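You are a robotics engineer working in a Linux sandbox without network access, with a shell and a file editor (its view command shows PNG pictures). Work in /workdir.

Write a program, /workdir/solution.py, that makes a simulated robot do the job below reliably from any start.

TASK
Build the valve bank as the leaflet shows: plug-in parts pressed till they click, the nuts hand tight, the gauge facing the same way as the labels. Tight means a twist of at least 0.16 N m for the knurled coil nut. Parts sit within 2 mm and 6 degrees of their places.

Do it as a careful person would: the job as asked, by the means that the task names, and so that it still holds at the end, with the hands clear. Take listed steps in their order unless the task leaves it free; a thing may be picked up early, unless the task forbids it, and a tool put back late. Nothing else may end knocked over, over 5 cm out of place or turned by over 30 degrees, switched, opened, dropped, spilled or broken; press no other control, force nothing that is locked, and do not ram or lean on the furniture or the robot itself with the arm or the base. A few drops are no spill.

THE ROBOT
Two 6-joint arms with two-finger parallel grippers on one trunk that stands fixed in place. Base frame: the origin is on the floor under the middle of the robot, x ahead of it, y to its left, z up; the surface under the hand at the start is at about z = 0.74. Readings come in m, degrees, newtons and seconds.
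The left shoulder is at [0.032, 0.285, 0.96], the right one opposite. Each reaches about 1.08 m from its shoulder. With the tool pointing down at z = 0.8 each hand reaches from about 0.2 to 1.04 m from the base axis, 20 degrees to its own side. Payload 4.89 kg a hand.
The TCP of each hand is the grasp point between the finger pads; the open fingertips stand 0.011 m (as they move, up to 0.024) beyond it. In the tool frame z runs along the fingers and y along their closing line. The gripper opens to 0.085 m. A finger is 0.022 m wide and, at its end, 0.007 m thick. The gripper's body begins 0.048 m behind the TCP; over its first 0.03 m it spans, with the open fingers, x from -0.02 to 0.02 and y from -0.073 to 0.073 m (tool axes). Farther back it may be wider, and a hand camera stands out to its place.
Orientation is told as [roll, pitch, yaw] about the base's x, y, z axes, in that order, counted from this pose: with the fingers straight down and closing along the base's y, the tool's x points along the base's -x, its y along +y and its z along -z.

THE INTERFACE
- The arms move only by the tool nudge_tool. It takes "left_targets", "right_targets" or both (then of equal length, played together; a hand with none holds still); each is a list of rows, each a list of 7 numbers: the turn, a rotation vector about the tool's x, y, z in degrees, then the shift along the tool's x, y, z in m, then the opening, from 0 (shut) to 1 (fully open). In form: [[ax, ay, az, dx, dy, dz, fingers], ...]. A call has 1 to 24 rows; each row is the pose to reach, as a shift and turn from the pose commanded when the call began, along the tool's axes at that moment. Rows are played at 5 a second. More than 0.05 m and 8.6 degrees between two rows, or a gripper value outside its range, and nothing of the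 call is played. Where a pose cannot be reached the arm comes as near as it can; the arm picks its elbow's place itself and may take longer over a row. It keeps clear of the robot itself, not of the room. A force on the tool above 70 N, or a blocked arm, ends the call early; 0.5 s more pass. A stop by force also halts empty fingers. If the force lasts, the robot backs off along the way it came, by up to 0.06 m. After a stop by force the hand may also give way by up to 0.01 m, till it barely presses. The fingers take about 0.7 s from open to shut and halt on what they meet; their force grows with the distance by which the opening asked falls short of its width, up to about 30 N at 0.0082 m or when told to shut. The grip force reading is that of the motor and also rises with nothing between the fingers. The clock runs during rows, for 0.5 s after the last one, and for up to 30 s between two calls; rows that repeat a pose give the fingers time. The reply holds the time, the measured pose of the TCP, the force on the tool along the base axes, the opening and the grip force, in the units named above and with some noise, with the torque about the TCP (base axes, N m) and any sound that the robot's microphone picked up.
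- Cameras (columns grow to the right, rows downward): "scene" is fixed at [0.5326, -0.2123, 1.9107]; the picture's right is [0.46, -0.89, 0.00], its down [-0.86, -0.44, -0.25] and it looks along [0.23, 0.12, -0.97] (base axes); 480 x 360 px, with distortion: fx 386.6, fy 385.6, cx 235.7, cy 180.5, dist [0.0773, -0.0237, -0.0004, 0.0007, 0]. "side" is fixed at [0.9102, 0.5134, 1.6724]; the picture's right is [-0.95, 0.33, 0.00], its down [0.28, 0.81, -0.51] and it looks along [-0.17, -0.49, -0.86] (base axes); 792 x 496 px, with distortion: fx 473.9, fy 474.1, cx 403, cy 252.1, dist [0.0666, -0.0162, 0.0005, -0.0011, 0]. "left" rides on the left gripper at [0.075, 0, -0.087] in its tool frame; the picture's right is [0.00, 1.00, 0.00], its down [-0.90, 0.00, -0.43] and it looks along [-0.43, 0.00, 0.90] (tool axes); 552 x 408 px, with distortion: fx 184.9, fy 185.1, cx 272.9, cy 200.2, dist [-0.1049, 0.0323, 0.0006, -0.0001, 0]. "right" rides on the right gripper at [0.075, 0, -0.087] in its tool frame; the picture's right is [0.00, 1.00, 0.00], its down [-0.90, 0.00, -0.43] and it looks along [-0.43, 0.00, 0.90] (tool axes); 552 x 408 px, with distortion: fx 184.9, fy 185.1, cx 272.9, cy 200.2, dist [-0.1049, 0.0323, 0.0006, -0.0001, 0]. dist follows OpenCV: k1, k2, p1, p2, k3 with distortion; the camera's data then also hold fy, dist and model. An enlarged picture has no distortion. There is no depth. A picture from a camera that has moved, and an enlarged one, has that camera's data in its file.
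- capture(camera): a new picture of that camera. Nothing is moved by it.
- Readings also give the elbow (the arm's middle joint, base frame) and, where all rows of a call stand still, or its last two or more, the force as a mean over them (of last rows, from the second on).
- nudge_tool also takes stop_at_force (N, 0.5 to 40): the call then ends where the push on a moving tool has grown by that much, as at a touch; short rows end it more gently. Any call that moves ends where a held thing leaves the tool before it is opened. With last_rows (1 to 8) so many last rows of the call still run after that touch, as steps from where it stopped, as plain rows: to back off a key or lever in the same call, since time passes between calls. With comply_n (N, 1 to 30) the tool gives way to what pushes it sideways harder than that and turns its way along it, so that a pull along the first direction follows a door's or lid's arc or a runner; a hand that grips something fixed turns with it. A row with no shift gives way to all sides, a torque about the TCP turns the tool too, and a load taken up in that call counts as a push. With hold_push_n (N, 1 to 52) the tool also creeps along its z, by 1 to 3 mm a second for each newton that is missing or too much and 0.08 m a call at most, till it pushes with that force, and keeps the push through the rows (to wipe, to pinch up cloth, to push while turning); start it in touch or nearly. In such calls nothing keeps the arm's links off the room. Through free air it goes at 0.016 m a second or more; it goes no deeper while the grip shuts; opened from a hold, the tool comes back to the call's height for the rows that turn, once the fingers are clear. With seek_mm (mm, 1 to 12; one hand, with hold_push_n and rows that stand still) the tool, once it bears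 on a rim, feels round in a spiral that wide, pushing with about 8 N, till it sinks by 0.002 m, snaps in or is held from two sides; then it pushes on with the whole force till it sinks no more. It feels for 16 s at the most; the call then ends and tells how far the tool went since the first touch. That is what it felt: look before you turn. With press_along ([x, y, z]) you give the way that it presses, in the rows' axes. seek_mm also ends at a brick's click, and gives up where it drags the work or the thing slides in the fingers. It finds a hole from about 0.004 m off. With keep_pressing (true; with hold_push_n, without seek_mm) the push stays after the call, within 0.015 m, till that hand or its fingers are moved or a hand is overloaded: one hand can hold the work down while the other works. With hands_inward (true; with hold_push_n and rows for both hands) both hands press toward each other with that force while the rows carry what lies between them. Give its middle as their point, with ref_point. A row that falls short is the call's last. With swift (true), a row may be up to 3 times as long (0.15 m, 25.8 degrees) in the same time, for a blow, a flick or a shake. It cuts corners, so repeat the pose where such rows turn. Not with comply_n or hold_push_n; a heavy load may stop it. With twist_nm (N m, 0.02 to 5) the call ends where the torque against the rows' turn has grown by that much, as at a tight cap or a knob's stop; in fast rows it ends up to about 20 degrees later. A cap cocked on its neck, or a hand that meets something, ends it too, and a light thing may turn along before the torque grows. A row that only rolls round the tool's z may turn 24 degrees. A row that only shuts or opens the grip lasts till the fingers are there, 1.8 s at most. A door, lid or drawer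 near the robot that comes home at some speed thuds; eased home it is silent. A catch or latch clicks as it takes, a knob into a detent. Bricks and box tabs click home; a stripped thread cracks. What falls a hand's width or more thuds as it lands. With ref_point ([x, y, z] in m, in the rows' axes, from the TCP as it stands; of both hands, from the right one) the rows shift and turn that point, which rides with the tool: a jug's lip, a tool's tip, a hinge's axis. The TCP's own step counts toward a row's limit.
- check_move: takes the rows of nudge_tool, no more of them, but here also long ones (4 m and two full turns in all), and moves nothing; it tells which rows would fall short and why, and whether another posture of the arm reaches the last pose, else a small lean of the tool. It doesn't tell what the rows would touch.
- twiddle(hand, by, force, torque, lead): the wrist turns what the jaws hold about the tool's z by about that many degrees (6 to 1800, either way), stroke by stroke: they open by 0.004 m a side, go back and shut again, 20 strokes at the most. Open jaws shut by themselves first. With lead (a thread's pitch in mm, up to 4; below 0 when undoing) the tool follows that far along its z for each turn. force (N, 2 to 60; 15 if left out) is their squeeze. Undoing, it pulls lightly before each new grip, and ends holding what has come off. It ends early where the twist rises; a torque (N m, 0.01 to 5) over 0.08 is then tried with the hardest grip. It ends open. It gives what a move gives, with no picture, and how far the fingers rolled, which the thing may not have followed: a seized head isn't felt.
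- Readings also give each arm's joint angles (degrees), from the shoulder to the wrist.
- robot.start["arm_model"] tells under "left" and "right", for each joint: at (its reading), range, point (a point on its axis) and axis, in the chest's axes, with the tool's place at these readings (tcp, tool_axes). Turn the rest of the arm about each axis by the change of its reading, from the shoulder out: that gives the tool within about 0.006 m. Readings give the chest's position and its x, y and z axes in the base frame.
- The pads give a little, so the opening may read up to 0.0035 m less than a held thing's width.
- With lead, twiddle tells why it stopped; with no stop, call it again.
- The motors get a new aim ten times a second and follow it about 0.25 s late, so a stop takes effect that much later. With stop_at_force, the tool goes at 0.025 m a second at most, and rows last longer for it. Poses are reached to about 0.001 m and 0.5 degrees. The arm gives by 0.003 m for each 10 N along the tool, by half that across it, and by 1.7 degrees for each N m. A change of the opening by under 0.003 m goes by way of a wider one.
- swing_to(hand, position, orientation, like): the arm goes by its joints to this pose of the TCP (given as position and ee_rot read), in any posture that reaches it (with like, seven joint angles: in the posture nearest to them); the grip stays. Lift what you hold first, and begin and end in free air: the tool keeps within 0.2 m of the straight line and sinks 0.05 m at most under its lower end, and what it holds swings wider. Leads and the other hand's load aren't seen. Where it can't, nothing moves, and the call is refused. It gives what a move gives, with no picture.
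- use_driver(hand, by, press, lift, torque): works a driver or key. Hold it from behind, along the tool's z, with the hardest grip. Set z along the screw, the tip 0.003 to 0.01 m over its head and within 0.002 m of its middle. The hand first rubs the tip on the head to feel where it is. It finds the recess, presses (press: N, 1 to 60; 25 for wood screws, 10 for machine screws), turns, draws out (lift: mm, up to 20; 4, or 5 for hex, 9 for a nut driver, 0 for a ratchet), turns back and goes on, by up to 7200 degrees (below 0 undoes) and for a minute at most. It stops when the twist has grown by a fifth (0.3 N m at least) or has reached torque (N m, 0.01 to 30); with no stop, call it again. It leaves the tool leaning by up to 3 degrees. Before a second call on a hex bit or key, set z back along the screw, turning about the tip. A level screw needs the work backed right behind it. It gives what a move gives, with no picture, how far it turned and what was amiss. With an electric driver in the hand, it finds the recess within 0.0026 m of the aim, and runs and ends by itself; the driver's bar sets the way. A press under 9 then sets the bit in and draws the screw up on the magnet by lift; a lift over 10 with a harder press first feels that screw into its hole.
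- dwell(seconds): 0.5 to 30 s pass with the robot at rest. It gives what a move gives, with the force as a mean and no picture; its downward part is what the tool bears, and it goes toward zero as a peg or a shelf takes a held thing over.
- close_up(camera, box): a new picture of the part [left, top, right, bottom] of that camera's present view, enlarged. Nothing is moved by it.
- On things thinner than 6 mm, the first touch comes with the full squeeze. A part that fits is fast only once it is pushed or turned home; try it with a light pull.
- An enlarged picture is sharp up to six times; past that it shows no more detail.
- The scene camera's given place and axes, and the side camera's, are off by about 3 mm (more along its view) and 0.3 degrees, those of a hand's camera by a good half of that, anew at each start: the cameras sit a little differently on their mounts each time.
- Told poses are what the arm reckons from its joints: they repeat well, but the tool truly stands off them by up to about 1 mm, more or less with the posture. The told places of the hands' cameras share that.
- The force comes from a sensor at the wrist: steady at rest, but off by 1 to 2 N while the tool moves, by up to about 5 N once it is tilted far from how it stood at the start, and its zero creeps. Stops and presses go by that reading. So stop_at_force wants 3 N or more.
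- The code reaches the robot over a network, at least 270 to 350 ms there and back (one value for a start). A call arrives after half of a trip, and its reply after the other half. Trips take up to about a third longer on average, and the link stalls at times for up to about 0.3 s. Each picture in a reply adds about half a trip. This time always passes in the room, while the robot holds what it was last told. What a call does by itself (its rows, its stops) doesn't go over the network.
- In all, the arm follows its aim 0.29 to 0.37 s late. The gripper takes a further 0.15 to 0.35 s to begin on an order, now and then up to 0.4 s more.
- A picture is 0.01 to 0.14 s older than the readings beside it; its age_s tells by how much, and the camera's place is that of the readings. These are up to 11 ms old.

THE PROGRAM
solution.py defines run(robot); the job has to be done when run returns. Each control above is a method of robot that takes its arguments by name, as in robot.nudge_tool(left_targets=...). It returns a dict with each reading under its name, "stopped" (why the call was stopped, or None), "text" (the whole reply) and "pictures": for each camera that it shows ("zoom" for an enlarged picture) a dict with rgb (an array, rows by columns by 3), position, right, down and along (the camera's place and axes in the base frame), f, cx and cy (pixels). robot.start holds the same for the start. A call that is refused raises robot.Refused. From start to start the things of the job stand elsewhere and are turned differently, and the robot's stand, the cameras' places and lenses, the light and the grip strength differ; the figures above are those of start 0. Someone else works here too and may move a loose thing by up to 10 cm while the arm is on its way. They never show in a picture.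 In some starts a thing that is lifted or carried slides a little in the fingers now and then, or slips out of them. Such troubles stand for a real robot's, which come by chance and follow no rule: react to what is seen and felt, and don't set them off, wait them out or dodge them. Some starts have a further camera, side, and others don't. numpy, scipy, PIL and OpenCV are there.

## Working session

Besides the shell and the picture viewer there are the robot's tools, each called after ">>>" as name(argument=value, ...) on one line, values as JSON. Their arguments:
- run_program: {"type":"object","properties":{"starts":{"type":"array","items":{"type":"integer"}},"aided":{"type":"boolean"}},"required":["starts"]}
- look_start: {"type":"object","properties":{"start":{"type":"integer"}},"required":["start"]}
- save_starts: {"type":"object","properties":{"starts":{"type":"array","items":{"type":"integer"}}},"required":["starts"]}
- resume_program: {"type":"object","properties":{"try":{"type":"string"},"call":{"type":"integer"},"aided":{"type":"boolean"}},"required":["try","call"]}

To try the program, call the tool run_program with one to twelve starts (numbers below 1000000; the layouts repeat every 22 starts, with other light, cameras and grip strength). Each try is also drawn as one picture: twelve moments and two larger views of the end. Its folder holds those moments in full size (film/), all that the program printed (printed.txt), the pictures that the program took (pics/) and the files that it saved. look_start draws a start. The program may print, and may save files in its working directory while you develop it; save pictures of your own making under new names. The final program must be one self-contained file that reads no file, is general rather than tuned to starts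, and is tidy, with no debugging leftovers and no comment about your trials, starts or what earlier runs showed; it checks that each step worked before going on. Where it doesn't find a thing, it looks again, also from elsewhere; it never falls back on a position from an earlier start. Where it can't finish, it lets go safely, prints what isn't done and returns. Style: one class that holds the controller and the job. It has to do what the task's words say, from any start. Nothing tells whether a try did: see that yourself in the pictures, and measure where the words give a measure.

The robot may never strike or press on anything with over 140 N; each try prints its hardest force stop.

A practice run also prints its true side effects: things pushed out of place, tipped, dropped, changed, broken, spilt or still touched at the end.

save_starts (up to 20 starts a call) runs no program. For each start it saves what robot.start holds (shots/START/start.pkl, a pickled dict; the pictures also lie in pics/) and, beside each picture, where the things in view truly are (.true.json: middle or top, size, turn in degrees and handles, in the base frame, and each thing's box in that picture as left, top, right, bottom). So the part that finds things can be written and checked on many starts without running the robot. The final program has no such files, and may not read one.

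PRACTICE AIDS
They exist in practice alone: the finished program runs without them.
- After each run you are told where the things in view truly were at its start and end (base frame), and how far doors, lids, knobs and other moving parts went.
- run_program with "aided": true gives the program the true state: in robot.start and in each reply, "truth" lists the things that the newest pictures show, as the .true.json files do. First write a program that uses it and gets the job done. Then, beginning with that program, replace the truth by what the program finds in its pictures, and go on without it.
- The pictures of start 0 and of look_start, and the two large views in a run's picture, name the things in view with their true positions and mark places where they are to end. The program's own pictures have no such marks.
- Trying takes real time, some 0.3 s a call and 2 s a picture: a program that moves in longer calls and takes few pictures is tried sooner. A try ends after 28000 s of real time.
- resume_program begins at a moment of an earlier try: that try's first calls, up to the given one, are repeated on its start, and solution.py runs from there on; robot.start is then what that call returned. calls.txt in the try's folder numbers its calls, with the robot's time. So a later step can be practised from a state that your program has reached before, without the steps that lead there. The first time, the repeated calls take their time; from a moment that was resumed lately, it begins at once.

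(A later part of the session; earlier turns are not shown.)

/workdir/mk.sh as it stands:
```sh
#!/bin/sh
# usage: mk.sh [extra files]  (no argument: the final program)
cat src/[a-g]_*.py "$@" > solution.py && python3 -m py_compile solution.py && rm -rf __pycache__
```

```bash
cd /workdir && sed -n 1,330p src/g_job.py
```

```text
# ---------------------------------------------------------------- the controller and the job

PARKED = {hand: moved(DOWN, (0.45, 0.58 * side, 1.05)) for hand, side in SIDES.items()}
SURVEY = [(0.72, 0.08), (0.97, 0.08), (0.97, 0.34), (0.72, 0.34), (0.72, -0.44), (0.72, -0.18), (0.97, -0.18),
          (0.97, -0.44), (0.97, -0.66), (0.72, -0.66)]
SECOND_SURVEY = [(x, y) for row, y in enumerate((0.42, 0.2, -0.04, -0.3, -0.54, -0.74))
                 for x in (0.62, 0.84, 1.08)[::(-1) ** row]]
SLANTS = [(0, 0), (28, 0), (0, 25), (-28, 0), (0, -30)]
TIGHT, LEAD = 0.16, 1.5 * MM


class Assembler:
    """Finds the parts with the hand cameras and fits them to the manifold one by one, checking each."""

    def __init__(self, robot):
        self.robot, self.reading, self.hand = robot, robot.start, "right"
        self.gaps, self.free_force = dict.fromkeys(SIDES, FULL_GAP), np.zeros(3)
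        self.lenses = {hand: robot.start["pictures"][hand] for hand in SIDES}
        self.offsets = {hand: (camera_pose(self.lenses[hand]) @ inverse(CAMERA) - self.tool(hand))[:3, 3]
                        for hand in SIDES}
        self.mounts, self.bench = dict.fromkeys(SIDES, CAMERA), {}
        self.manifold, self.fixtures, self.area = None, [], None
        self.loose, self.load, self.fitted = [], None, 0
        self.clicks_due, self.pressed_again, self.suspects, self.failures = 0, False, [], []

    # -------- moving

    def tool(self, hand=None):
        hand = hand or self.hand
        pose = shift(*self.reading[hand + "_position"])
        pose[:3, :3] = Rotation.from_euler("xyz", self.reading[hand + "_ee_rot"], degrees=True).as_matrix()
        return pose @ DOWN

    def sense(self, name):
        return np.array(self.reading[f"{self.hand}_{name}"])

    def borne(self):
        """The force on the tool beyond what it felt when it last stood in free air."""
        return self.sense("wrist_force") - self.free_force

    def call(self, control, **arguments):
        self.reading = getattr(self.robot, control)(**arguments)
        for sound in re.findall("snap|pop", str(self.reading.get("heard"))):
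            self.clicks_due = max(self.clicks_due + (1 if sound == "pop" else -1), 0)

    def play(self, poses, gaps=None, **options):
        """Takes the tool through the poses. Returns why it was stopped, if it was."""
        gaps = [self.gaps[self.hand]] * len(poses) if gaps is None else gaps
        self.gaps[self.hand] = gaps[-1]
        origins = [self.tool(), *poses]
        for first in range(0, len(poses), 24):
            steps = [inverse(origins[first]) @ pose for pose in poses[first:first + 24]]
            rows = [np.r_[rotation_between(np.eye(4), step), step[:3, 3], np.clip(gap / FULL_GAP, 0, 1)].tolist()
                    for step, gap in zip(steps, gaps[first:])]
            self.call("nudge_tool", **{self.hand + "_targets": rows}, **options)
            if self.reading["stopped"]:
                break
        return self.reading["stopped"]

    def move(self, goal):
        self.play(straight(self.tool(), goal))

    def settle(self, goal, within=0.6 * MM):
        for _ in range(3):
            if length((self.tool() - goal)[:3, 3]) > within or length(rotation_between(self.tool(), goal)) > 0.8:
                before = self.sense("wrist_force")
                self.move(goal)
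                if length(self.sense("wrist_force") - before) > 9:
                    raise Trouble("the hand meets something")

    def lower(self, goal, step, force=5, via=None):
        """Goes to the goal unless something is touched. Returns how far above the goal the tool ended."""
        corners = [self.tool(), goal] if via is None else [self.tool(), via, goal]
        self.play([pose for a, b in zip(corners, corners[1:]) for pose in straight(a, b, step)], stop_at_force=force)
        self.check_grip()
        return (self.tool() - goal)[2, 3]

    def relieve(self, force):
        """Backs off till the tool presses down with about that force at most."""
        if self.borne()[2] > force + 2:
            self.move(moved(self.tool(), Z * 0.35 * MM * (self.borne()[2] - force)))

    def fingers(self, gap):
        self.play([self.tool()], [gap])

    def rise(self):
        start = self.tool()
        self.play(straight(start, gate(start), 0.01) + straight(gate(start), hover(start)))

    def travel(self, goal, gap=None):
        """Goes to the goal by a free way, with the fingers set to the gap if one is given."""
        maps, load = height_maps(self.things()), np.zeros((0, 3))
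        if self.load:
            load = carry(self.load.pose, SHAPES[self.load.kind].skin)
        elif gap is not None and abs(gap - self.gaps[self.hand]) > MM:
            self.fingers(gap)
        for _ in range(3):
            start = self.tool()
            if length((start - goal)[:3, 3]) < 0.012 and length(rotation_between(start, goal)) < 8:
                self.settle(goal, 1.5 * MM)
                self.free_force = self.sense("wrist_force")
                return
            poses = route(maps, self.hand, start, goal, self.sense("finger_gap"), load)
            if poses is None:
                raise Trouble("there is no free way")
            stopped = self.play(poses)
            self.check_grip()
            if stopped:
                raise Trouble(stopped)
        raise Trouble("the arm falls short")

    def use(self, hand):
        if hand != self.hand:
            self.travel(PARKED[self.hand])
            self.hand = hand

    # -------- seeing

    def seat(self, step):
        return self.manifold @ STEPS[step][1]

    def fixed(self, count=None):
        """The (shape, pose) of the fixtures and of the parts of so many steps, by default those that are fitted."""
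        steps = range(self.fitted if count is None else count)
        return self.fixtures + [(SHAPES[STEPS[step][0]], self.seat(step)) for step in steps]

    def things(self, but=None):
        return self.fixed() + things_of(part for part in self.loose if part is not but)

    def on_manifold(self, part):
        middle = carry(inverse(self.manifold) @ part.pose, SHAPES[part.kind].middle)
        return (np.abs(middle[:2]) < MANIFOLD.hull.max(0)[:2]).all()

    def look(self, point, radius):
        """An enlarged picture of what lies within the radius of the point."""
        lens = self.lenses[self.hand]
        size = np.array(np.shape(lens["rgb"])[1::-1])
        local = carry(inverse(self.tool() @ CAMERA), point)
        pixel = cv2.projectPoints(local[None], np.zeros(3), np.zeros(3), np.diag([lens["f"], lens["f"], 1.0]),
                                  np.array(lens["dist"], float))[0].ravel() + (lens["cx"], lens["cy"])
        half = np.clip(radius * lens["f"] * length(local) / local[2] ** 2 / size[1], 1 / 12, 0.49) * size
        pixel = np.clip(pixel, half, size - half)
        picture = self.robot.close_up(camera=self.hand, box=[int(edge) for edge in (*(pixel - half), *(pixel + half))])
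        picture = picture["pictures"]["zoom"]
        tool = moved(camera_pose(picture) @ inverse(CAMERA), -self.offsets[self.hand])
        view = make_view(picture, tool @ self.mounts[self.hand])
        view.hand, view.tool, view.blockers = self.hand, tool, [(gripper(round(self.sense("finger_gap") / MM)), tool)]
        return view

    def look_at(self, form, pose):
        return self.look(carry(pose, form.middle), 1.2 * form.radius + 0.012)

    def locate(self, view, form, pose, spread, reaches=(22, 15, 10, 6, 4, 3, 2, 2)):
        """Fits a shape to a close view, minding what else is known to stand in the way."""
        held = [(SHAPES[self.load.kind], view.tool @ self.load.pose)] if self.load else []
        return fit(among([view], self.things() + held, form, pose), form, pose, spread, reaches=reaches)

    def measure_mount(self):
        """How the camera truly sits on the gripper, from the open finger pads, and how well they showed."""
        view = self.look(self.tool()[:3, 3], 0.05)
        view.pose, view.eye, view.blockers = CAMERA, CAMERA[:3, 3], []
        pads, share = fit([view], shape(*pad_solids(FULL_GAP), spacing=0.5), np.eye(4), (2, 2, 2, 0.15, 0.15, 0.15),
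                          reaches=(14, 10, 6, 4, 3, 2, 2))
        return inverse(pads) @ CAMERA, share

    def overlook(self, place, distance=0.33, slant=(0, 0)):
        """A wide view of the bench around the place, from above or at a slant, or None where no camera gets there."""
        point = np.array([*place[:2], TABLE])
        self.use("left" if point[1] > (-0.1 if self.hand == "left" else 0.05) else "right")
        maps = height_maps(self.things())
        for tilt in range(slant[1], 50, 5):
            pose = turn(X, slant[0]) @ turn(Y, -tilt) @ DOWN
            pose = moved(pose, point - distance * (pose @ turn(Y, -9))[:3, 2] - (pose @ CAMERA)[:3, 3])
            if reachable(self.hand, pose, 20) and route(maps, self.hand, self.tool(), pose, FULL_GAP):
                self.travel(pose, FULL_GAP)
                return self.look(point, distance / 2)
        return None

    def views_of(self, places, distance=0.33, slants=SLANTS[:1]):
        views = [view for place in places for slant in slants if (view := self.overlook(place, distance, slant))]
        for view in views:
            view.paint = paints(view, self.bench[view.hand])
        return views

    def survey(self):
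        """Calibrates the cameras and finds the fixtures and the loose parts."""
        self.use("left")
        views, mounts = [], {hand: [] for hand in SIDES}
        for place in SURVEY:
            views.append(self.overlook(place))
            mounts[self.hand].append(self.measure_mount())
        for hand in SIDES:
            best = [mount for mount, _ in sorted(mounts[hand], key=lambda found: -found[1])[:3]]
            self.mounts[hand] = min(best, key=lambda mount: sum(length((mount - other)[:3, 3]) for other in best))
            self.bench[hand] = bench_colour([view for view in views if view.hand == hand])
        for view in views:
            view.pose = view.tool @ self.mounts[view.hand]
            view.eye, view.paint = view.pose[:3, 3], paints(view, self.bench[view.hand])
        if not self.find_fixtures(views):
            views += self.views_of(SECOND_SURVEY)
            if not self.find_fixtures(views):
                raise LookupError("the manifold or the leaflet is nowhere to be seen")
        self.loose = spot(views, self.missing(), self.fixed())
        self.area = np.array([pose[:3, 3] for _, pose in self.things()])
        self.search_widely()

    def find_fixtures(self, views):
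        self.manifold = find_fixture(views, MANIFOLD, TABLE + 0.028, TABLE + 0.028, range(-60, 61, 3))
        leaflet = None if self.manifold is None else find_leaflet(views, self.manifold)
        found = [(MANIFOLD, self.manifold), (LEAFLET, leaflet)] + [
            (form, find_fixture(views, form, TABLE, TABLE + level, range(-90, 90, 6)))
            for form, level in ((RACK, 0.012), (HOLDER, 0.018))]
        self.fixtures = [(form, pose) for form, pose in found if pose is not None]
        return leaflet is not None

    def missing(self):
        """The kinds of the parts that are neither fitted nor known to lie somewhere."""
        kinds = Counter(kind for kind, _ in STEPS[self.fitted:])
        return list((kinds - Counter(part.kind for part in self.loose)).elements())

    def search(self, views):
        """Finds the loose parts in these views afresh."""
        for number, (form, pose) in enumerate(self.fixtures):
            if form is RACK or form is HOLDER:
                self.fixtures[number] = form, follow_fixture(views, form, pose)
        known = self.loose
        self.loose = [part for part in known if not showing(views, SHAPES[part.kind], part.pose)]
        self.loose += spot(views, self.missing(), self.things(), known)

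    def search_widely(self):
        """Looks over the whole bench, and again from elsewhere, while a part is missing."""
        for places, distance in ((SURVEY, 0.33), (SECOND_SURVEY, 0.3)):
            if self.missing():
                self.search(self.views_of(places, distance))

    def take_stock(self):
        """Looks from all sides at the place where something went wrong, and at where the hand had been before."""
        *earlier, last = self.suspects or [self.tool()[:3, 3]]
        earlier = [place for place in earlier[:1] if length((place - last)[:2]) > 0.08]
        self.search(self.views_of([last], 0.29, SLANTS) + self.views_of(earlier))
        self.search_widely()

    # -------- taking and setting down

    def check_grip(self):
        width = self.load.grip.width if self.load else 0
        if self.sense("finger_gap") < min(width - 6 * MM, 0.6 * width + 2 * MM):
            kind, self.load = self.load.kind, None
            self.suspects.append(self.tool()[:3, 3])
            raise Trouble(f"the {kind} has slipped out of the fingers")

    def examine(self, part):
        """Measures the part from close by. Returns its pose, or raises Trouble if it isn't there."""
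        form, starts = SHAPES[part.kind], [part.pose]
        view = self.look_at(form, part.pose)
        if KINDS[part.kind].symmetry == 60 and part.pose[2, 2] > 0.9 and not part.examined:
            starts = [part.pose @ turn(Z, yaw) for yaw in range(-30, 30, 10)]
        spread = (3, 3, 2, 4, 4, 5) if part.tumbled else (4, 4, 1, 0, 0, 5)
        pose, share = best_of(self.locate(view, form, start, spread) for start in starts)
        part.examined = True
        if share < 0.45 or share < 0.7 and length((pose - part.pose)[:3, 3]) > 3 * MM:
            raise Trouble(f"the {part.kind} isn't where it was")
        return pose

    def take(self, move):
        """Picks up the part of a move. Returns False if it lies otherwise than planned for."""
        part, grip = move.part, move.grip
        part.pose, self.suspects = move.source, [move.source[:3, 3]]
        self.use(move.hand)
        self.travel(hover(part.pose @ grip.pose), grip.width + 2 * move.taking)
        planned, part.pose = part.pose, self.examine(part)
        if length((part.pose - planned)[:3, 3]) > 3 * MM or length(rotation_between(planned, part.pose)) > 4:
            before, now = (carry(pose, SHAPES[part.kind].hull)[:, 2].min() for pose in (planned, part.pose))
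            part.pose = moved(part.pose, Z * (before - now) * (abs(before - now) < 2.5 * MM))
            return False
        goal = moved(part.pose @ grip.pose, -Z * grip.sink)
        self.settle(hover(goal), 1.5 * MM)
        if self.lower(goal, 5 * MM, 6, gate(goal)) > 2.5 * MM + grip.sink:
            raise Trouble(f"the fingers touch something on the way to the {part.kind}")
        if self.reading["stopped"]:
            self.relieve(-1)
        else:
            self.settle(goal, 0.9 * MM)
        part.pose = self.examine(part)
        if length((squared(inverse(self.tool()) @ part.pose, grip) @ grip.pose)[:3, 3]) > 3.5 * MM:
            raise Trouble(f"the {part.kind} has moved between the fingers")
        self.fingers(0)
        if not -4.5 * MM < self.sense("finger_gap") - grip.width < 2.5 * MM:
            raise Trouble(f"the fingers haven't closed on the {part.kind} as they should")
        pose = squared(inverse(self.tool()) @ part.pose, grip)
        self.loose = [other for other in self.loose if other is not part]
        self.load = Record(kind=part.kind, grip=grip, pose=pose, shown=pose, share=0.7, taken_at=self.tool(),
                           homes=[] if part.tumbled or self.on_manifold(part) else [part.pose])
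        self.load.shown, self.load.share = self.follow_slip(0 if part.tumbled else 0.014)
        self.rise()
        self.check_grip()
        return True

    def follow_slip(self, least=0.004):
        """Compares how the part shows in the fingers with how it did, and allows for a slip of over so many radians.

        Returns its pose in the tool frame as it shows now, and how well it shows.
        """
        load, form = self.load, SHAPES[self.load.kind]
        view = self.look_at(form, self.tool() @ load.pose)

        def seen(guess):
            pose, found = fit([view], form, view.tool @ guess, (1.5, 0.3, 1.5, 0.3, 3, 0.3), view.tool,
                              (16, 11, 8, 6, 4, 3, 2, 2))
            return inverse(view.tool) @ pose, found

        shown, share = seen(load.shown)
        if share < 0.8 * load.share:
            pivot = carry(load.pose, load.grip.centre[:3, 3])
            guesses = [moved(turned(load.shown, Y * angle, pivot), (x * MM, 0, z * MM))
                       for angle, x, z in product((-12, 0, 12), (-4, 0, 4), (-3, 0, 3, 6))]
            shown, share = best_of(map(seen, [shown] + guesses))
        if share < 0.6 * load.share:
            load.homes = []
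            raise Trouble(f"the {load.kind} has slipped far in the fingers")
        now, first = (unit(carry(view.tool @ pose, form.hull) - view.eye) for pose in (shown, load.shown))
        if length(now - first).mean() > least:
            load.pose, load.shown = shown @ inverse(load.shown) @ load.pose, shown
        return shown, share

    def has_room(self, maps, tool):
        return reachable(self.hand, tool, 7) and hand_clear(maps, tool, self.load.grip.width, 1)
```

```bash
cd /workdir && sed -n 331,640p src/g_job.py; cat hooks.py chaos.py lg.sh
```

```text
    def bring(self, pose, height):
        """Brings the held part to that height above the pose, allowing for any slip on the way."""
        self.travel(moved(pose @ inverse(self.load.pose), height * Z))
        self.follow_slip()
        if not self.has_room(height_maps(self.things()), moved(pose @ inverse(self.load.pose), 2 * MM * Z)):
            raise Trouble(f"the {self.load.kind} has slipped so that the hand has no room")

    def held_fast(self):
        """Whether the held part resists a light pull."""
        before = min(self.borne()[2], 0)
        for _ in range(4):
            self.move(moved(self.tool(), 1.5 * MM * Z))
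            self.check_grip()
            if self.borne()[2] < before - 3:
                self.move(moved(self.tool(), -2.5 * MM * Z))
                return True
        return False

    def let_go(self, slack):
        self.relieve(4)
        gap, self.load = self.load.grip.width + 2 * slack, None
        self.fingers(gap)
        self.rise()

    def set_down(self, move):
        pose, kind = move.target.pose, self.load.kind
        self.bring(pose, HOVER)
        self.suspects.append(pose[:3, 3])
        goal = pose @ inverse(self.load.pose)
        self.settle(moved(goal, HOVER * Z), MM)
        if self.lower(moved(goal, 4 * MM * Z), 5 * MM) > 3 * MM:
            raise Trouble(f"something is in the way where the {kind} was to be set down")
        self.lower(moved(goal, -4 * MM * Z), MM, 3)
        drift = (self.tool() - goal)[:3, 3] * [1, 1, 0]
        self.let_go(move.leaving)
        self.loose.append(loose_part(kind, moved(pose, drift), move.target.tumbled))

    def put_back(self):
        """Sets the held part down where it came from, or else on a free place, by touch."""
        load, maps = self.load, height_maps(self.things())
        places = free_places(maps, self.area)
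        poses = load.homes + [stop.pose for stop in sorted(stopovers(load.kind, places), key=lambda stop: stop.cost)]
        low = carry(load.taken_at @ load.pose, SHAPES[load.kind].hull)[:, 2].min()
        goals = [pose @ inverse(load.pose) for pose in poses]
        goals += [moved(load.taken_at, place - [*load.taken_at[:2, 3], low]) for place in places]
        for goal in goals:
            if reachable(self.hand, np.array([goal, hover(goal)])).all() and goal[2, 2] < -0.5:
                if tier := best_fit(maps, self.hand, [moved(goal, 3 * MM * Z)], load.grip.width):
                    self.suspects = [self.suspects[-1], (goal @ load.pose)[:3, 3]]
                    self.travel(moved(goal, HOVER * Z))
                    self.lower(moved(goal, -5 * MM * Z), 2.2 * MM, 3)
                    return self.let_go(tier.slack)
        self.travel(hover(load.taken_at))
        self.lower(load.taken_at, 2 * MM, 3)
        self.let_go(3 * MM)

    # -------- fitting

    def align(self, step):
        """The manifold's pose as it shows from where the hand is now."""
        view = self.look(self.seat(step)[:3, 3] * [1, 1, 0] + Z * (self.manifold[2, 3] + 0.01), 0.075)
        starts = [self.manifold @ shift(x * MM, y * MM) for x, y in ((0, 0), (-1, -1), (-1, 1), (1, -1), (1, 1))]
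        manifold, share = best_of(self.locate(view, MANIFOLD, start, (1, 1, 1, 0.1, 0.1, 0.15), (4, 3, 2, 2))
                                  for start in starts)
        return manifold if share > 0.6 else self.manifold

    def feel_down(self, goal, step, home):
        """Lowers the held part, giving way to what guides it sideways, till it is home or gets no farther.

        Returns the height above the goal at which it ended.
        """
        above = before = np.inf
        while above > home and not before - above < MM:
            before, above = above, self.lower(goal, step, 4)
            goal = moved(goal, ((self.tool() - goal)[:3, 3] + 0.15 * MM * self.borne()) * [1, 1, 0])
        return above

    def enter(self, step, move):
        """Brings the held part into its hole or onto its pins. Returns the tool's height for the seat."""
        kind, place = self.load.kind, inverse(self.manifold) @ move.target.pose
        entry = KINDS[kind].entry - (move.target.pose - self.seat(step))[2, 3]
        home = entry - 1.5 * MM if KINDS[kind].clicks or kind == "nut" else 2.5 * MM
        for attempt in range(3):
            self.bring(self.manifold @ place, entry + 0.016)
            goal = self.align(step) @ place @ inverse(self.load.pose)
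            if self.lower(moved(goal, (entry + 3 * MM) * Z), 5 * MM) > 3 * MM:
                raise Trouble(f"something is in the way of the {kind}")
            self.settle(moved(goal, (entry + 3 * MM) * Z))
            self.free_force = self.sense("wrist_force")
            above = self.feel_down(goal, 3 * MM if kind == "coil" else 1.2 * MM, home)
            if above > home and attempt and kind != "gasket":
                self.play([self.tool()] * 3, hold_push_n=8, seek_mm=4, press_along=(-Z @ goal[:3, :3]).tolist())
                self.check_grip()
                above = (self.tool() - goal)[2, 3]
            if above < home or self.held_fast():
                return goal[2, 3]
            self.move(moved(self.tool(), (entry + 0.016 - (self.tool() - goal)[2, 3]) * Z))
        raise Trouble(f"the {kind} doesn't go in")

    def press(self, lowest):
        """Presses down in small steps till the part clicks, or the force or the tool's height forbids more."""
        for _ in range(16):
            if self.clicks_due and self.borne()[2] < 24 and self.tool()[2, 3] > lowest:
                self.play([moved(self.tool(), -1.5 * MM * Z)] * 3)

    def press_on_top(self, step):
        """Presses a part that stands in its place home with the fingertips."""
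        height, gap = KINDS[STEPS[step][0]].top
        maps = height_maps([thing for thing in self.things() if not np.array_equal(thing[1], self.seat(step))])
        choices = grips([X, Y], gap, height * Z, 0, LEANS[:4], aside=9)
        hand, poses, _ = easiest(maps, [[self.seat(step) @ grip.pose] for grip in choices], gap * MM)
        self.use(hand)
        self.travel(moved(poses[0], HOVER * Z), gap * MM)
        goal = self.align(step) @ inverse(self.manifold) @ poses[0]
        self.settle(moved(goal, HOVER * Z))
        self.lower(moved(goal, -2 * MM * Z), 2 * MM, 4)
        self.press(goal[2, 3] - 5 * MM)
        self.rise()

    def height_in_seat(self, step, pose):
        """How far above this pose the step's part stands, as seen from where the hand is."""
        kind, form = STEPS[step][0], SHAPES[STEPS[step][0]]
        pose = self.align(step) @ inverse(self.manifold) @ pose
        view = self.look_at(form, pose)
        for height in np.arange(0, KINDS[kind].entry + 2 * MM, 3 * MM):
            seen, share = self.locate(view, form, moved(pose, height * Z), (0.6, 0.6, 0.8, 0.5, 0.5, 2), (5, 4, 3, 2, 2))
            if share > 0.58 and length(rotation_between(pose, seen)) < 4:
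                return (seen - pose)[2, 3]
        raise Trouble(f"the {kind} isn't in its place")

    def twist_about(self, pose):
        return (self.sense("ft_torque") + np.cross((self.tool() - pose)[:3, 3], self.sense("wrist_force")))[2]

    def screw_down(self, step):
        """Turns the nut down stroke by stroke till it takes more than the twist asked for."""
        seat = self.seat(step)
        hand, poses, slack = widest_stroke(height_maps(self.fixed(step) + things_of(self.loose)), seat)
        self.use(hand)
        self.travel(moved(poses[0], 0.025 * Z), NUT_WIDTH + 2 * slack)
        correction = self.align(step) @ inverse(self.manifold)
        poses = [moved(correction @ pose, Z * (MM + LEAD * ROW_TURN / 360 * (len(poses) - number)))
                 for number, pose in enumerate(poses)]
        if self.lower(poses[0], 4 * MM) > 2 * MM:
            raise Trouble("the fingers touch something on the way to the nut")
        options, twists = dict(hold_push_n=3, press_along=(-Z @ poses[0][:3, :3]).tolist()), [0]
        for _ in range(int(3200 / ROW_TURN / (len(poses) - 1)) + 6):
            self.settle(poses[0], 0.8 * MM)
            self.fingers(0)
            if abs(self.sense("finger_gap") - NUT_WIDTH) > 4 * MM:
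                raise Trouble("the nut isn't between the fingers")
            stopped = self.play(poses[1:], **options)
            twist = self.twist_about(seat)
            self.fingers(NUT_WIDTH + 2 * slack)
            twists.append(max(twist - self.twist_about(seat), 1.3 * TIGHT * bool(stopped)))
            if min(twists[-2:]) > 1.25 * TIGHT or min(twists[-6:]) > 0.65 * TIGHT and max(twists[-6:]) > TIGHT:
                return self.rise()
            reached = np.argmin([length(rotation_between(self.tool(), pose)) for pose in poses])
            self.play(poses[max(reached - 1, 0)::-1])
            options = dict(twist_nm=1.3 * TIGHT)
        raise Trouble("the nut doesn't get tight")

    def install(self, step, move):
        self.suspects.append(self.seat(step)[:3, 3])
        height = self.enter(step, move)
        if KINDS[self.load.kind].clicks:
            self.press(height - 2 * MM)
        if self.load.kind == "nut":
            self.relieve(2)
            start, axis = self.tool(), (self.tool() @ self.load.pose)[:3, 3]
            self.play([turned(start, -Z * angle, axis) for angle in np.arange(7.5, 91, 7.5)],
                      hold_push_n=3, press_along=(-Z @ start[:3, :3]).tolist())
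        self.let_go(move.leaving)
        self.pressed_again = False
        self.secure(step, self.seat(step))

    def secure(self, step, pose, in_sight=True):
        """Finishes a part that stands at its seat and makes sure that it sits there and that all around is latched."""
        kind, self.fitted = STEPS[step][0], step + 1
        try:
            if kind == "nut":
                self.screw_down(step)
            elif not in_sight:
                self.press_on_top(step)
            for attempt in range(3):
                if self.height_in_seat(step, pose) < 1.4 * MM:
                    break
                if attempt == 2:
                    raise Trouble(f"the {kind} doesn't go home")
                self.press_on_top(step)
            for other in topmost(step)[:3]:
                if self.clicks_due:
                    self.press_on_top(other)
        except (Trouble, self.robot.Refused):
            self.fitted = step
            self.loose.append(loose_part(kind, pose, tumbled=True))
            raise

    # -------- the job

    def plan_for(self, part, goals, things):
        maps = height_maps(things)
        between = stopovers(part.kind, free_places(maps, self.area), self.seat(len(STEPS) - 1))
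        return plan(maps, part, goals, between, {hand: self.tool(hand) for hand in SIDES}, self.failures)

    def shift_aside(self, part):
        """Sets a part down where it is in no one's way and the finished bank isn't in its way."""
        places = free_places(height_maps(self.fixed(len(STEPS)) + things_of(self.loose)), self.area)
        goals = stopovers(part.kind, places)
        move = self.plan_for(part, goals, self.things(but=part)) if goals else None
        if move and self.take(move):
            self.set_down(move)
        return move is not None

    def hemmed_in(self, kind):
        """A part of another kind that lies on the manifold, or one that the bank would fence in by its step."""
        for part in self.loose:
            if not part.accessible and length((part.pose - self.manifold)[:2, 3]) < 0.3:
                step = max(number for number, (other, _) in enumerate(STEPS) if other == part.kind)
                things = self.fixed(step) + things_of(other for other in self.loose if other.kind in dict(STEPS[step + 1:]))
                if (part.kind != kind if self.on_manifold(part)
                        else not self.plan_for(part, seatings(part.kind, self.seat(step)), things)):
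                    return part
                part.accessible = True
        return None

    def advance(self, step):
        """Makes one move toward the step."""
        kind = STEPS[step][0]
        if all(part.kind != kind for part in self.loose):
            self.search_widely()
        parts = [part for part in self.loose if part.kind == kind]
        if not parts:
            raise LookupError(f"no {kind} is to be seen")
        for part in parts:
            pose = stands_at(part, self.seat(step))
            if pose is not None and (kind == "nut" or not self.pressed_again):
                self.loose = [other for other in self.loose if other is not part]
                self.pressed_again, self.suspects = True, [pose[:3, 3]]
                return self.secure(step, pose, in_sight=False)
        if hemmed := self.hemmed_in(kind):
            if self.shift_aside(hemmed):
                return
            hemmed.accessible = True
        parts = [part for part in parts if self.on_manifold(part)] or parts
        moves = [self.plan_for(part, seatings(kind, self.seat(step)), self.things(but=part)) for part in parts]
        move = min(filter(None, moves), key=lambda move: move.cost, default=None)
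        if move is None:
            self.make_room(parts[0])
        elif self.take(move):
            finish = partial(self.install, step) if move.target.seat else self.set_down
            finish(move)

    def make_room(self, part):
        """Moves the nearest neighbour of a part that the fingers can't get round."""
        def distance(other):
            return length(carry(other.pose, SHAPES[other.kind].middle) - carry(part.pose, SHAPES[part.kind].middle))

        self.suspects = [part.pose[:3, 3]]
        if not any(self.shift_aside(other) for other in sorted(self.loose, key=distance) if 0 < distance(other) < 0.15):
            raise Trouble(f"the hands can't get at the {part.kind}")

    def withdraw(self):
        """Frees the hand: what it holds is put back unless it is fast, and it leaves upward."""
        if self.load and self.held_fast():
            self.let_go(4 * MM)
        elif self.load:
            self.move(moved(self.tool(), 0.015 * Z))
            self.put_back()
        elif self.tool()[2, 3] < TABLE + 0.16:
            self.fingers(self.sense("finger_gap") + 6 * MM * (self.sense("gripper_force") > 5))
            self.rise()

    def complete(self, step):
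        """Works at a step till it is done, taking stock after each mishap."""
        kind, shaken = STEPS[step][0], False
        self.clicks_due, self.pressed_again, self.failures = int(KINDS[kind].clicks), False, []
        for _ in range(30):
            try:
                if shaken:
                    self.withdraw()
                    self.take_stock()
                    shaken = False
                self.advance(step)
            except (Trouble, self.robot.Refused) as trouble:
                print(f"Step {step + 1}, {kind}: {trouble}")
                self.failures.append((self.hand, self.tool()))
                shaken = True
            if self.fitted > step or len(self.failures) > 10:
                break
        if self.fitted <= step:
            raise LookupError(f"the {kind} can't be fitted")

    def run(self):
        try:
            self.survey()
            for step in range(len(STEPS)):
                self.complete(step)
        except (LookupError, Trouble, self.robot.Refused) as trouble:
            print(f"Stopped: {trouble}")
        for finish in (self.withdraw, lambda: self.travel(PARKED[self.hand])):
            with suppress(Trouble, self.robot.Refused):
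                finish()
        undone = [kind for kind, _ in STEPS[self.fitted:]]
        print("Not done: " + ", ".join(undone) if undone else "The valve bank is built.")


def run(robot):
    Assembler(robot).run()

# ======== development hooks
import pickle,time,traceback,sys,os
np.set_printoptions(precision=1,suppress=True,linewidth=200)
NAMES={id(v):k for k,v in SHAPES.items()}; NAMES.update({id(MANIFOLD):'manifold',id(RACK):'rack',id(HOLDER):'holder',id(LEAFLET):'leaflet'}); FITLOG=open('fits.pkl','wb')
LOG=open('log.txt','w'); DEV=Record(n=0,calls=0,last=None,chaos=0,drops=Counter(),t0=time.time())
def log(*a): print(*a,file=LOG,flush=True)
def draw(view,form,pose,s=1.5,im=None):
    if im is None: im=cv2.resize(view.rgb[:,:,::-1],None,fx=s,fy=s,interpolation=cv2.INTER_CUBIC)
    for u in model_edges(view,form,pose)[1]: cv2.circle(im,(int(round(((u[0]+.5)*s-.5)*16)),int(round(((u[1]+.5)*s-.5)*16))),10,(0,255,255),-1,cv2.LINE_AA,4)
    return im
def hook(name):
    def deco(f):
        old=getattr(Assembler,name); setattr(Assembler,name,lambda s,*a,**k:f(old,s,*a,**k)); return f
    return deco
def callers(n):
    f=sys._getframe(2); who=[]
    while f and len(who)<n:
        if f.f_code.co_name[0] not in '_<' and f.f_code.co_name not in('play','call','best_of'): who.append(f.f_code.co_name)
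        f=f.f_back
    return who
def dump(s,name,**more):
    state={k:v for k,v in vars(s).items() if k not in('robot','lenses','fixtures','reading')}
    state['reading']={k:v for k,v in s.reading.items() if k!='pictures'}
    state['fixtures']=[(NAMES[id(f)],p) for f,p in s.fixtures]
    state['lenses']={h:{k:(v if k!='rgb' else np.zeros(v.shape[:2]+(0,))) for k,v in L.items()} for h,L in s.lenses.items()}
    pickle.dump({**state,**more},open('%s%04d.pkl'%(name,DEV.calls),'wb'))
@hook('call')
def _(old,s,control,**k):
    old(s,control,**k); DEV.calls+=1; r=s.reading; h=s.hand
    log('  #%d %.0fs'%(DEV.calls,r['time']),'<'.join(callers(3)),h[0],np.array(r[h+'_position'])*1000,np.array(r[h+'_ee_rot']),'F',np.array(r[h+'_wrist_force']),'Tz',r[h+'_ft_torque'][2],'gap %.1f'%(r[h+'_finger_gap']*1000),r[h+'_gripper_force'],r.get('heard') or '',(r['stopped'] or '')[:110])
@hook('look')
def _(old,s,*a):
    v=old(s,*a); DEV.calls+=1; v.n=DEV.calls; v.gap=s.sense('finger_gap'); return v
_fit=fit
def fit(views,form,pose,spread,axes=np.eye(4),reaches=(10,6,4,3,2,2)):
    T,q=_fit(views,form,pose,spread,axes,reaches)
    if len(views)==1 and not hasattr(views[0],'paint') and hasattr(views[0],'n'):
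        v=views[0]; name=NAMES.get(id(form),'pads'); key=(v.n,name)
        if DEV.last is None or DEV.last[0]!=key:
            pickle.dump(dict(n=v.n,name=name,pose=v.pose,tool=v.tool,focal=v.focal,centre=v.centre,gap=v.gap,hand=v.hand,who=callers(5),
                blockers=[(NAMES.get(id(f),'gripper'),p) for f,p in v.blockers],start=pose,spread=spread,axes=axes,reaches=reaches,got=T,share=q),FITLOG); FITLOG.flush()
        if DEV.last is None or DEV.last[0]!=key or q>DEV.last[1]:
            DEV.last=(key,q)
            if name not in('manifold','pads') or q<0.7: cv2.imwrite('o%04d_%s.jpg'%(v.n,name.replace(' ','')),draw(v,form,T))
            log('    fit#%d'%v.n,name,'%.2f'%q,T[:3,3]*1000,'d',(carry(T,form.middle)-carry(pose,form.middle))*1000,rotation_between(pose,T))
    return T,q
@hook('take')
def _(old,s,m):
    dump(s,'state')
    a,b=m.source@m.grip.pose,m.target.pose@m.grip.pose
    log('TAKE after #%d'%DEV.calls,m.part.kind+'T'*m.part.tumbled,m.hand,m.source[:3,3]*1000,'->',m.target.pose[:3,3]*1000,'seat' if m.target.seat else 'stop','tilt %.0f>%.0f w%.0f gc%.1f'%(angle_of(-a[2,2]),angle_of(-b[2,2]),m.grip.width*1000,m.grip.cost),'slack',m.taking*1000,m.leaving*1000,'cost %.2f'%m.cost,m.moves)
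    return old(s,m)
@hook('make_room')
def _(old,s,p):
    dump(s,'state'); log('ROOM #%d'%DEV.calls,p.kind); return old(s,p)
@hook('height_in_seat')
def _(old,s,*a):
    r=old(s,*a); log('HEIGHT',STEPS[a[0]][0],round(r*1000,1),'due',s.clicks_due); return r
@hook('follow_slip')
def _(old,s,*k):
    a=s.load.pose; r=old(s,*k); b=s.load.pose; m=SHAPES[s.load.kind].middle
    if a is not b: log('SLIP',k,s.load.kind,(carry(b,m)-carry(a,m))*1000,rotation_between(a,b))
    return r
@hook('twist_about')
def _(old,s,p):
    r=old(s,p); log('    twist %.3f'%r); return r
@hook('held_fast')
def _(old,s):
    r=old(s); log('FAST',r); return r
def brief(s,p):
    L=inverse(s.manifold)@p.pose; m=SHAPES[p.kind].middle
    return '%s%s %s up%s m%.2f'%(p.kind,'T'*p.tumbled,(carry(L,m)*1000).round().astype(int).tolist(),L[:3,2].round(2).tolist(),p.merit)
@hook('search')
def _(old,s,views):
    dump(s,'search',views=[dict(n=v.n,pose=v.pose,tool=v.tool,focal=v.focal,centre=v.centre,gap=v.gap,hand=v.hand) for v in views])
    before=list(s.loose); t=time.time(); old(s,views)
    new=[p for p in s.loose if all(q.kind!=p.kind or length((q.pose-p.pose)[:3,3])>0.003 for q in before)]
    log('SEARCH #%d'%DEV.calls,len(views),'views %.0fs'%(time.time()-t),'new:',[brief(s,p) for p in new],'low:',[brief(s,p) for p in s.loose if p.merit<0.55 and all(p is not q for q in new)],'missing',s.missing())
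    if len(views)<8:
        ims=[]
        for v in views[:5]:
            im=draw(v,SHAPES['nut'],shift(z=-9),1)
            for p in new: draw(v,SHAPES[p.kind],p.pose,1,im)
            ims.append(im)
        if ims: cv2.imwrite('r%04d.jpg'%DEV.calls,np.hstack(ims))
@hook('withdraw')
def _(old,s):
    log('WITHDRAW'); return old(s)
@hook('complete')
def _(old,s,step):
    log('STEP %d'%(step+1),STEPS[step][0],'#%d real %.0fs'%(DEV.calls,time.time()-DEV.t0)); return old(s,step)
_print=print
def print(*a,**k):
    _print(*a,**k)
    if not k: _print('TROUBLE #%d'%DEV.calls,*a,file=LOG,flush=True)

# ======== development: injected drops
@hook('play')
def _(old,s,poses,gaps=None,**k):
    if not hasattr(DEV,'rng'): DEV.rng=np.random.default_rng(int(abs(s.robot.start['right_position'][0])*1e4)+int(s.robot.start['pictures']['right']['f']*100))
    if s.load and len(poses)>4 and callers(2)==['travel','bring'] and not DEV.drops[s.fitted] and DEV.rng.random()<CHAOS.get(s.load.kind.split()[-1],0):
        DEV.drops[s.fitted]+=1; n=len(poses); first=max(n-3-int(DEV.rng.choice([0,1,1,2,2,3,4])),1); last=min(first+3,n)
        log('CHAOS #%d'%DEV.calls,s.load.kind,first,n); w=s.load.grip.width
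        old(s,poses[:last],[0]*first+[min(w+0.02,FULL_GAP)]*(last-first))
        old(s,[moved(s.tool(),0.03*Z)]); old(s,[s.tool()],[0]); return None
    return old(s,poses,gaps,**k)
CHAOS=dict(gasket=0.5,valve=0.4,block=0.9,coil=0.5,nut=0.5,silencer=0.5,coupling=0.8,gauge=0.7)
@hook('complete')
def _(old,s,step):
    try: old(s,step)
    except LookupError as e:
        print('SKIP',step+1,e)
        if STEPS[step][0].endswith('valve') or STEPS[step][0] in('gasket','coil'): raise
        s.withdraw(); s.fitted=step+1
#!/bin/sh
# lg.sh run from to : compact log between calls
awk -v a=$2 -v b=$3 '{ if (match($0,/#[0-9]+/)) n=substr($0,RSTART+1,RLENGTH-1)+0; if (n>=a && n<=b) print }' runs/$1/log.txt | awk '/fit#/{k=$1; if(pk!=""&&k!=pk)print pl; pk=k; pl=$0; next} {if(pk!=""){print pl; pk=""} print} END{if(pk!="")print pl}' | sed 's/  */ /g; s/\[ /[/g; s/stopped in row \([0-9]*\) ([a-z ]*): /STOP\1 /; s/the force on the tool changed.*//' | cut -c1-${4:-170}
```

```bash
cd /workdir && ./mk.sh hooks.py && python3 -m pyflakes solution.py 2>/dev/null | head; ls runs | tail -8
```

```text
014_start21
015_start13
016_start0
016_start12
016_start13
016_start21
016_start3
016_start5
```

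>>> run_program(starts=[22,25,35,43])

```text
start 22: the program ran to its end; ended at 1348 s after 662 calls; force stops 0; side effects: none; picture: runs/017_start22/film.png
truly, at the start (base frame, m): valve gasket middle [0.719, -0.131, 0.758], turned -95.0 degrees; valve gasket middle [0.714, -0.186, 0.758], turned -95.0 degrees; valve gasket middle [0.709, -0.242, 0.758], turned -95.0 degrees; valve gasket middle [0.704, -0.298, 0.758], turned -95.0 degrees; solenoid coil middle [0.782, 0.269, 0.755], turned 180.0 degrees; solenoid coil middle [0.841, 0.357, 0.755], turned -130.0 degrees; solenoid coil middle [0.696, 0.315, 0.755], turned -6.0 degrees; plug-in valve middle [1.053, 0.109, 0.773], turned 73.0 degrees; plug-in valve middle [0.762, 0.157, 0.773], turned -112.0 degrees; plug-in valve middle [0.91, 0.114, 0.773], turned -29.0 degrees; knurled coil nut middle [0.693, 0.196, 0.746], turned 97.0 degrees; knurled coil nut middle [0.724, -0.013, 0.746], turned 51.0 degrees; knurled coil nut middle [0.632, 0.094, 0.746], turned 91.0 degrees; blanking block middle [0.952, -0.097, 0.748], turned 97.0 degrees; manifold gauge middle [0.707, -0.507, 0.751], turned -107.0 degrees; supply coupling middle [0.706, -0.367, 0.758], turned 118.0 degrees
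truly, at the end (base frame, m): valve gasket middle [0.85, -0.257, 0.77], turned -90.0 degrees; valve gasket middle [0.85, -0.199, 0.77], turned -90.0 degrees; valve gasket middle [0.85, -0.141, 0.77], turned -90.0 degrees; valve gasket middle [0.85, -0.083, 0.769], turned -90.0 degrees; solenoid coil middle [0.85, -0.141, 0.812], turned 162.0 degrees; solenoid coil middle [0.85, -0.199, 0.812], turned 171.0 degrees; solenoid coil middle [0.849, -0.083, 0.812], turned -35.0 degrees; plug-in valve middle [0.85, -0.083, 0.804], turned 90.0 degrees; plug-in valve middle [0.85, -0.141, 0.804], turned -90.0 degrees; plug-in valve middle [0.85, -0.199, 0.804], turned -90.0 degrees; knurled coil nut middle [0.85, -0.141, 0.833], turned 27.0 degrees; knurled coil nut middle [0.85, -0.083, 0.833], turned 54.0 degrees; knurled coil nut middle [0.85, -0.199, 0.833], turned 0.0 degrees; blanking block middle [0.85, -0.257, 0.779], turned 90.0 degrees; manifold gauge middle [0.871, -0.024, 0.789], turned -90.0 degrees; supply coupling middle [0.826, -0.024, 0.776], turned -149.0 degrees
The valve bank is built.

start 25: the program ran to its end; ended at 777 s after 285 calls; force stops 0; side effects: none; picture: runs/017_start25/film.png
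truly, at the start (base frame, m): valve gasket middle [0.751, -0.046, 0.758], turned -82.0 degrees; valve gasket middle [0.759, -0.101, 0.758], turned -82.0 degrees; valve gasket middle [0.767, -0.156, 0.758], turned -82.0 degrees; valve gasket middle [0.774, -0.212, 0.758], turned -82.0 degrees; solenoid coil middle [0.788, 0.226, 0.755], turned -2.0 degrees; solenoid coil middle [0.901, 0.27, 0.755], turned -74.0 degrees; solenoid coil middle [0.817, 0.106, 0.755], turned 101.0 degrees; plug-in valve middle [1.021, -0.106, 0.773], turned 168.0 degrees; plug-in valve middle [0.675, 0.327, 0.773], turned -4.0 degrees; plug-in valve middle [1.003, 0.139, 0.773], turned -92.0 degrees; knurled coil nut middle [0.98, 0.34, 0.746], turned 178.0 degrees; knurled coil nut middle [0.699, 0.105, 0.746], turned -45.0 degrees; knurled coil nut middle [0.673, 0.034, 0.746], turned 13.0 degrees; blanking block middle [0.747, -0.428, 0.748], turned -92.0 degrees; manifold gauge middle [0.714, -0.405, 0.757], turned -139.0 degrees; supply coupling middle [0.784, -0.484, 0.758], turned 47.0 degrees
truly, at the end (base frame, m): valve gasket middle [0.9, -0.208, 0.77], turned -90.0 degrees; valve gasket middle [0.9, -0.149, 0.77], turned -89.0 degrees; valve gasket middle [0.9, -0.09, 0.769], turned -90.0 degrees; valve gasket middle [0.9, -0.033, 0.77], turned -90.0 degrees; solenoid coil middle [0.788, 0.226, 0.755], turned -2.0 degrees; solenoid coil middle [0.901, 0.27, 0.755], turned -74.0 degrees; solenoid coil middle [0.817, 0.106, 0.755], turned 101.0 degrees; plug-in valve middle [0.9, -0.033, 0.804], turned 90.0 degrees; plug-in valve middle [0.9, -0.091, 0.804], turned -90.0 degrees; plug-in valve middle [0.995, -0.022, 0.755], turned -180.0 degrees; knurled coil nut middle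 [0.98, 0.34, 0.746], turned 178.0 degrees; knurled coil nut middle [0.699, 0.105, 0.746], turned -45.0 degrees; knurled coil nut middle [0.673, 0.034, 0.746], turned 13.0 degrees; blanking block middle [0.747, -0.428, 0.748], turned -92.0 degrees; manifold gauge middle [0.714, -0.405, 0.757], turned -139.0 degrees; supply coupling middle [0.784, -0.484, 0.758], turned 47.0 degrees
Step 7, green valve: the green valve has slipped out of the fingers
Step 7, green valve: the hands can't get at the green valve
Step 7, green valve: the hands can't get at the green valve
Step 7, green valve: the hands can't get at the green valve
Step 7, green valve: the hands can't get at the green valve
Step 7, green valve: the hands can't get at the green valve
Step 7, green valve: the hands can't get at the green valve
Step 7, green valve: the hands can't get at the green valve
Step 7, green valve: the hands can't get at the green valve
Step 7, green valve: the hands can't get at the green valve
Step 7, green valve: the hands can't get at the green valve
Stopped: the green valve can't be fitted
Not done: green valve, blanking block, coil, coil, coil, nut, nut, nut, silencer, silencer, coupling, gauge

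start 35: the program ran to its end; ended at 1374 s after 658 calls; force stops 0; side effects: none; picture: runs/017_start35/film.png
truly, at the start (base frame, m): valve gasket middle [0.721, -0.093, 0.758], turned -96.0 degrees; valve gasket middle [0.715, -0.148, 0.758], turned -96.0 degrees; valve gasket middle [0.709, -0.204, 0.758], turned -96.0 degrees; valve gasket middle [0.703, -0.26, 0.758], turned -96.0 degrees; solenoid coil middle [0.928, 0.282, 0.755], turned 99.0 degrees; solenoid coil middle [0.871, 0.089, 0.755], turned 27.0 degrees; solenoid coil middle [0.719, 0.26, 0.755], turned 12.0 degrees; plug-in valve middle [0.858, 0.191, 0.773], turned -58.0 degrees; plug-in valve middle [0.641, -0.009, 0.773], turned 177.0 degrees; plug-in valve middle [0.774, 0.103, 0.773], turned -164.0 degrees; knurled coil nut middle [0.698, 0.073, 0.746], turned 129.0 degrees; knurled coil nut middle [0.779, 0.187, 0.746], turned 178.0 degrees; knurled coil nut middle [0.615, -0.212, 0.746], turned -100.0 degrees; blanking block middle [0.747, -0.359, 0.748], turned 145.0 degrees; manifold gauge middle [0.712, -0.481, 0.751], turned 2.0 degrees; supply coupling middle [0.688, -0.617, 0.758], turned -72.0 degrees
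truly, at the end (base frame, m): valve gasket middle [0.849, -0.257, 0.77], turned -91.0 degrees; valve gasket middle [0.85, -0.2, 0.769], turned -90.0 degrees; valve gasket middle [0.849, -0.141, 0.769], turned -90.0 degrees; valve gasket middle [0.85, -0.084, 0.769], turned -90.0 degrees; solenoid coil middle [0.85, -0.083, 0.812], turned 67.0 degrees; solenoid coil middle [0.849, -0.199, 0.812], turned 25.0 degrees; solenoid coil middle [0.849, -0.141, 0.812], turned -1.0 degrees; plug-in valve middle [0.85, -0.084, 0.804], turned -90.0 degrees; plug-in valve middle [0.85, -0.141, 0.804], turned 90.0 degrees; plug-in valve middle [0.849, -0.199, 0.804], turned 89.0 degrees; knurled coil nut middle [0.85, -0.084, 0.833], turned 109.0 degrees; knurled coil nut middle [0.849, -0.199, 0.833], turned 128.0 degrees; knurled coil nut middle [0.85, -0.141, 0.833], turned -136.0 degrees; blanking block middle [0.849, -0.257, 0.779], turned -90.0 degrees; manifold gauge middle [0.871, -0.024, 0.789], turned -90.0 degrees; supply coupling middle [0.826, -0.024, 0.775], turned -89.0 degrees
The valve bank is built.

start 43: the program ran to its end; ended at 1681 s after 728 calls; force stops 0; side effects: none; picture: runs/017_start43/film.png
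truly, at the start (base frame, m): valve gasket middle [0.682, -0.108, 0.758], turned -94.0 degrees; valve gasket middle [0.678, -0.164, 0.758], turned -94.0 degrees; valve gasket middle [0.674, -0.219, 0.758], turned -94.0 degrees; valve gasket middle [0.67, -0.275, 0.758], turned -94.0 degrees; solenoid coil middle [0.842, 0.206, 0.755], turned -172.0 degrees; solenoid coil middle [0.634, 0.002, 0.755], turned 146.0 degrees; solenoid coil middle [0.939, 0.309, 0.755], turned 94.0 degrees; plug-in valve middle [0.961, 0.047, 0.773], turned -17.0 degrees; plug-in valve middle [0.626, 0.209, 0.773], turned -29.0 degrees; plug-in valve middle [0.989, -0.11, 0.773], turned 33.0 degrees; knurled coil nut middle [0.728, -0.001, 0.746], turned 143.0 degrees; knurled coil nut middle [0.687, 0.349, 0.746], turned -112.0 degrees; knurled coil nut middle [0.702, 0.131, 0.746], turned -22.0 degrees; blanking block middle [0.994, -0.497, 0.748], turned 26.0 degrees; manifold gauge middle [0.973, -0.233, 0.751], turned 171.0 degrees; supply coupling middle [0.676, -0.503, 0.758], turned -65.0 degrees
truly, at the end (base frame, m): valve gasket middle [0.85, -0.199, 0.769], turned -90.0 degrees; valve gasket middle [0.85, -0.257, 0.77], turned -90.0 degrees; valve gasket middle [0.85, -0.141, 0.769], turned -90.0 degrees; valve gasket middle [0.85, -0.083, 0.769], turned -90.0 degrees; solenoid coil middle [0.85, -0.141, 0.812], turned 157.0 degrees; solenoid coil middle [0.85, -0.083, 0.812], turned 105.0 degrees; solenoid coil middle [0.85, -0.199, 0.812], turned -13.0 degrees; plug-in valve middle [0.85, -0.083, 0.804], turned -90.0 degrees; plug-in valve middle [0.85, -0.141, 0.804], turned -90.0 degrees; plug-in valve middle [0.85, -0.199, 0.804], turned 90.0 degrees; knurled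 coil nut middle [0.85, -0.083, 0.833], turned 147.0 degrees; knurled coil nut middle [0.85, -0.199, 0.833], turned 175.0 degrees; knurled coil nut middle [0.85, -0.141, 0.833], turned -94.0 degrees; blanking block middle [0.85, -0.257, 0.779], turned -90.0 degrees; manifold gauge middle [0.871, -0.024, 0.789], turned -90.0 degrees; supply coupling middle [0.826, -0.024, 0.776], turned -91.0 degrees
Step 3, gasket: the gasket has slipped out of the fingers
Step 8, blanking block: the blanking block has slipped out of the fingers
Step 10, coil: the coil has slipped out of the fingers
Step 18, gauge: the gauge has slipped out of the fingers
The valve bank is built.
```

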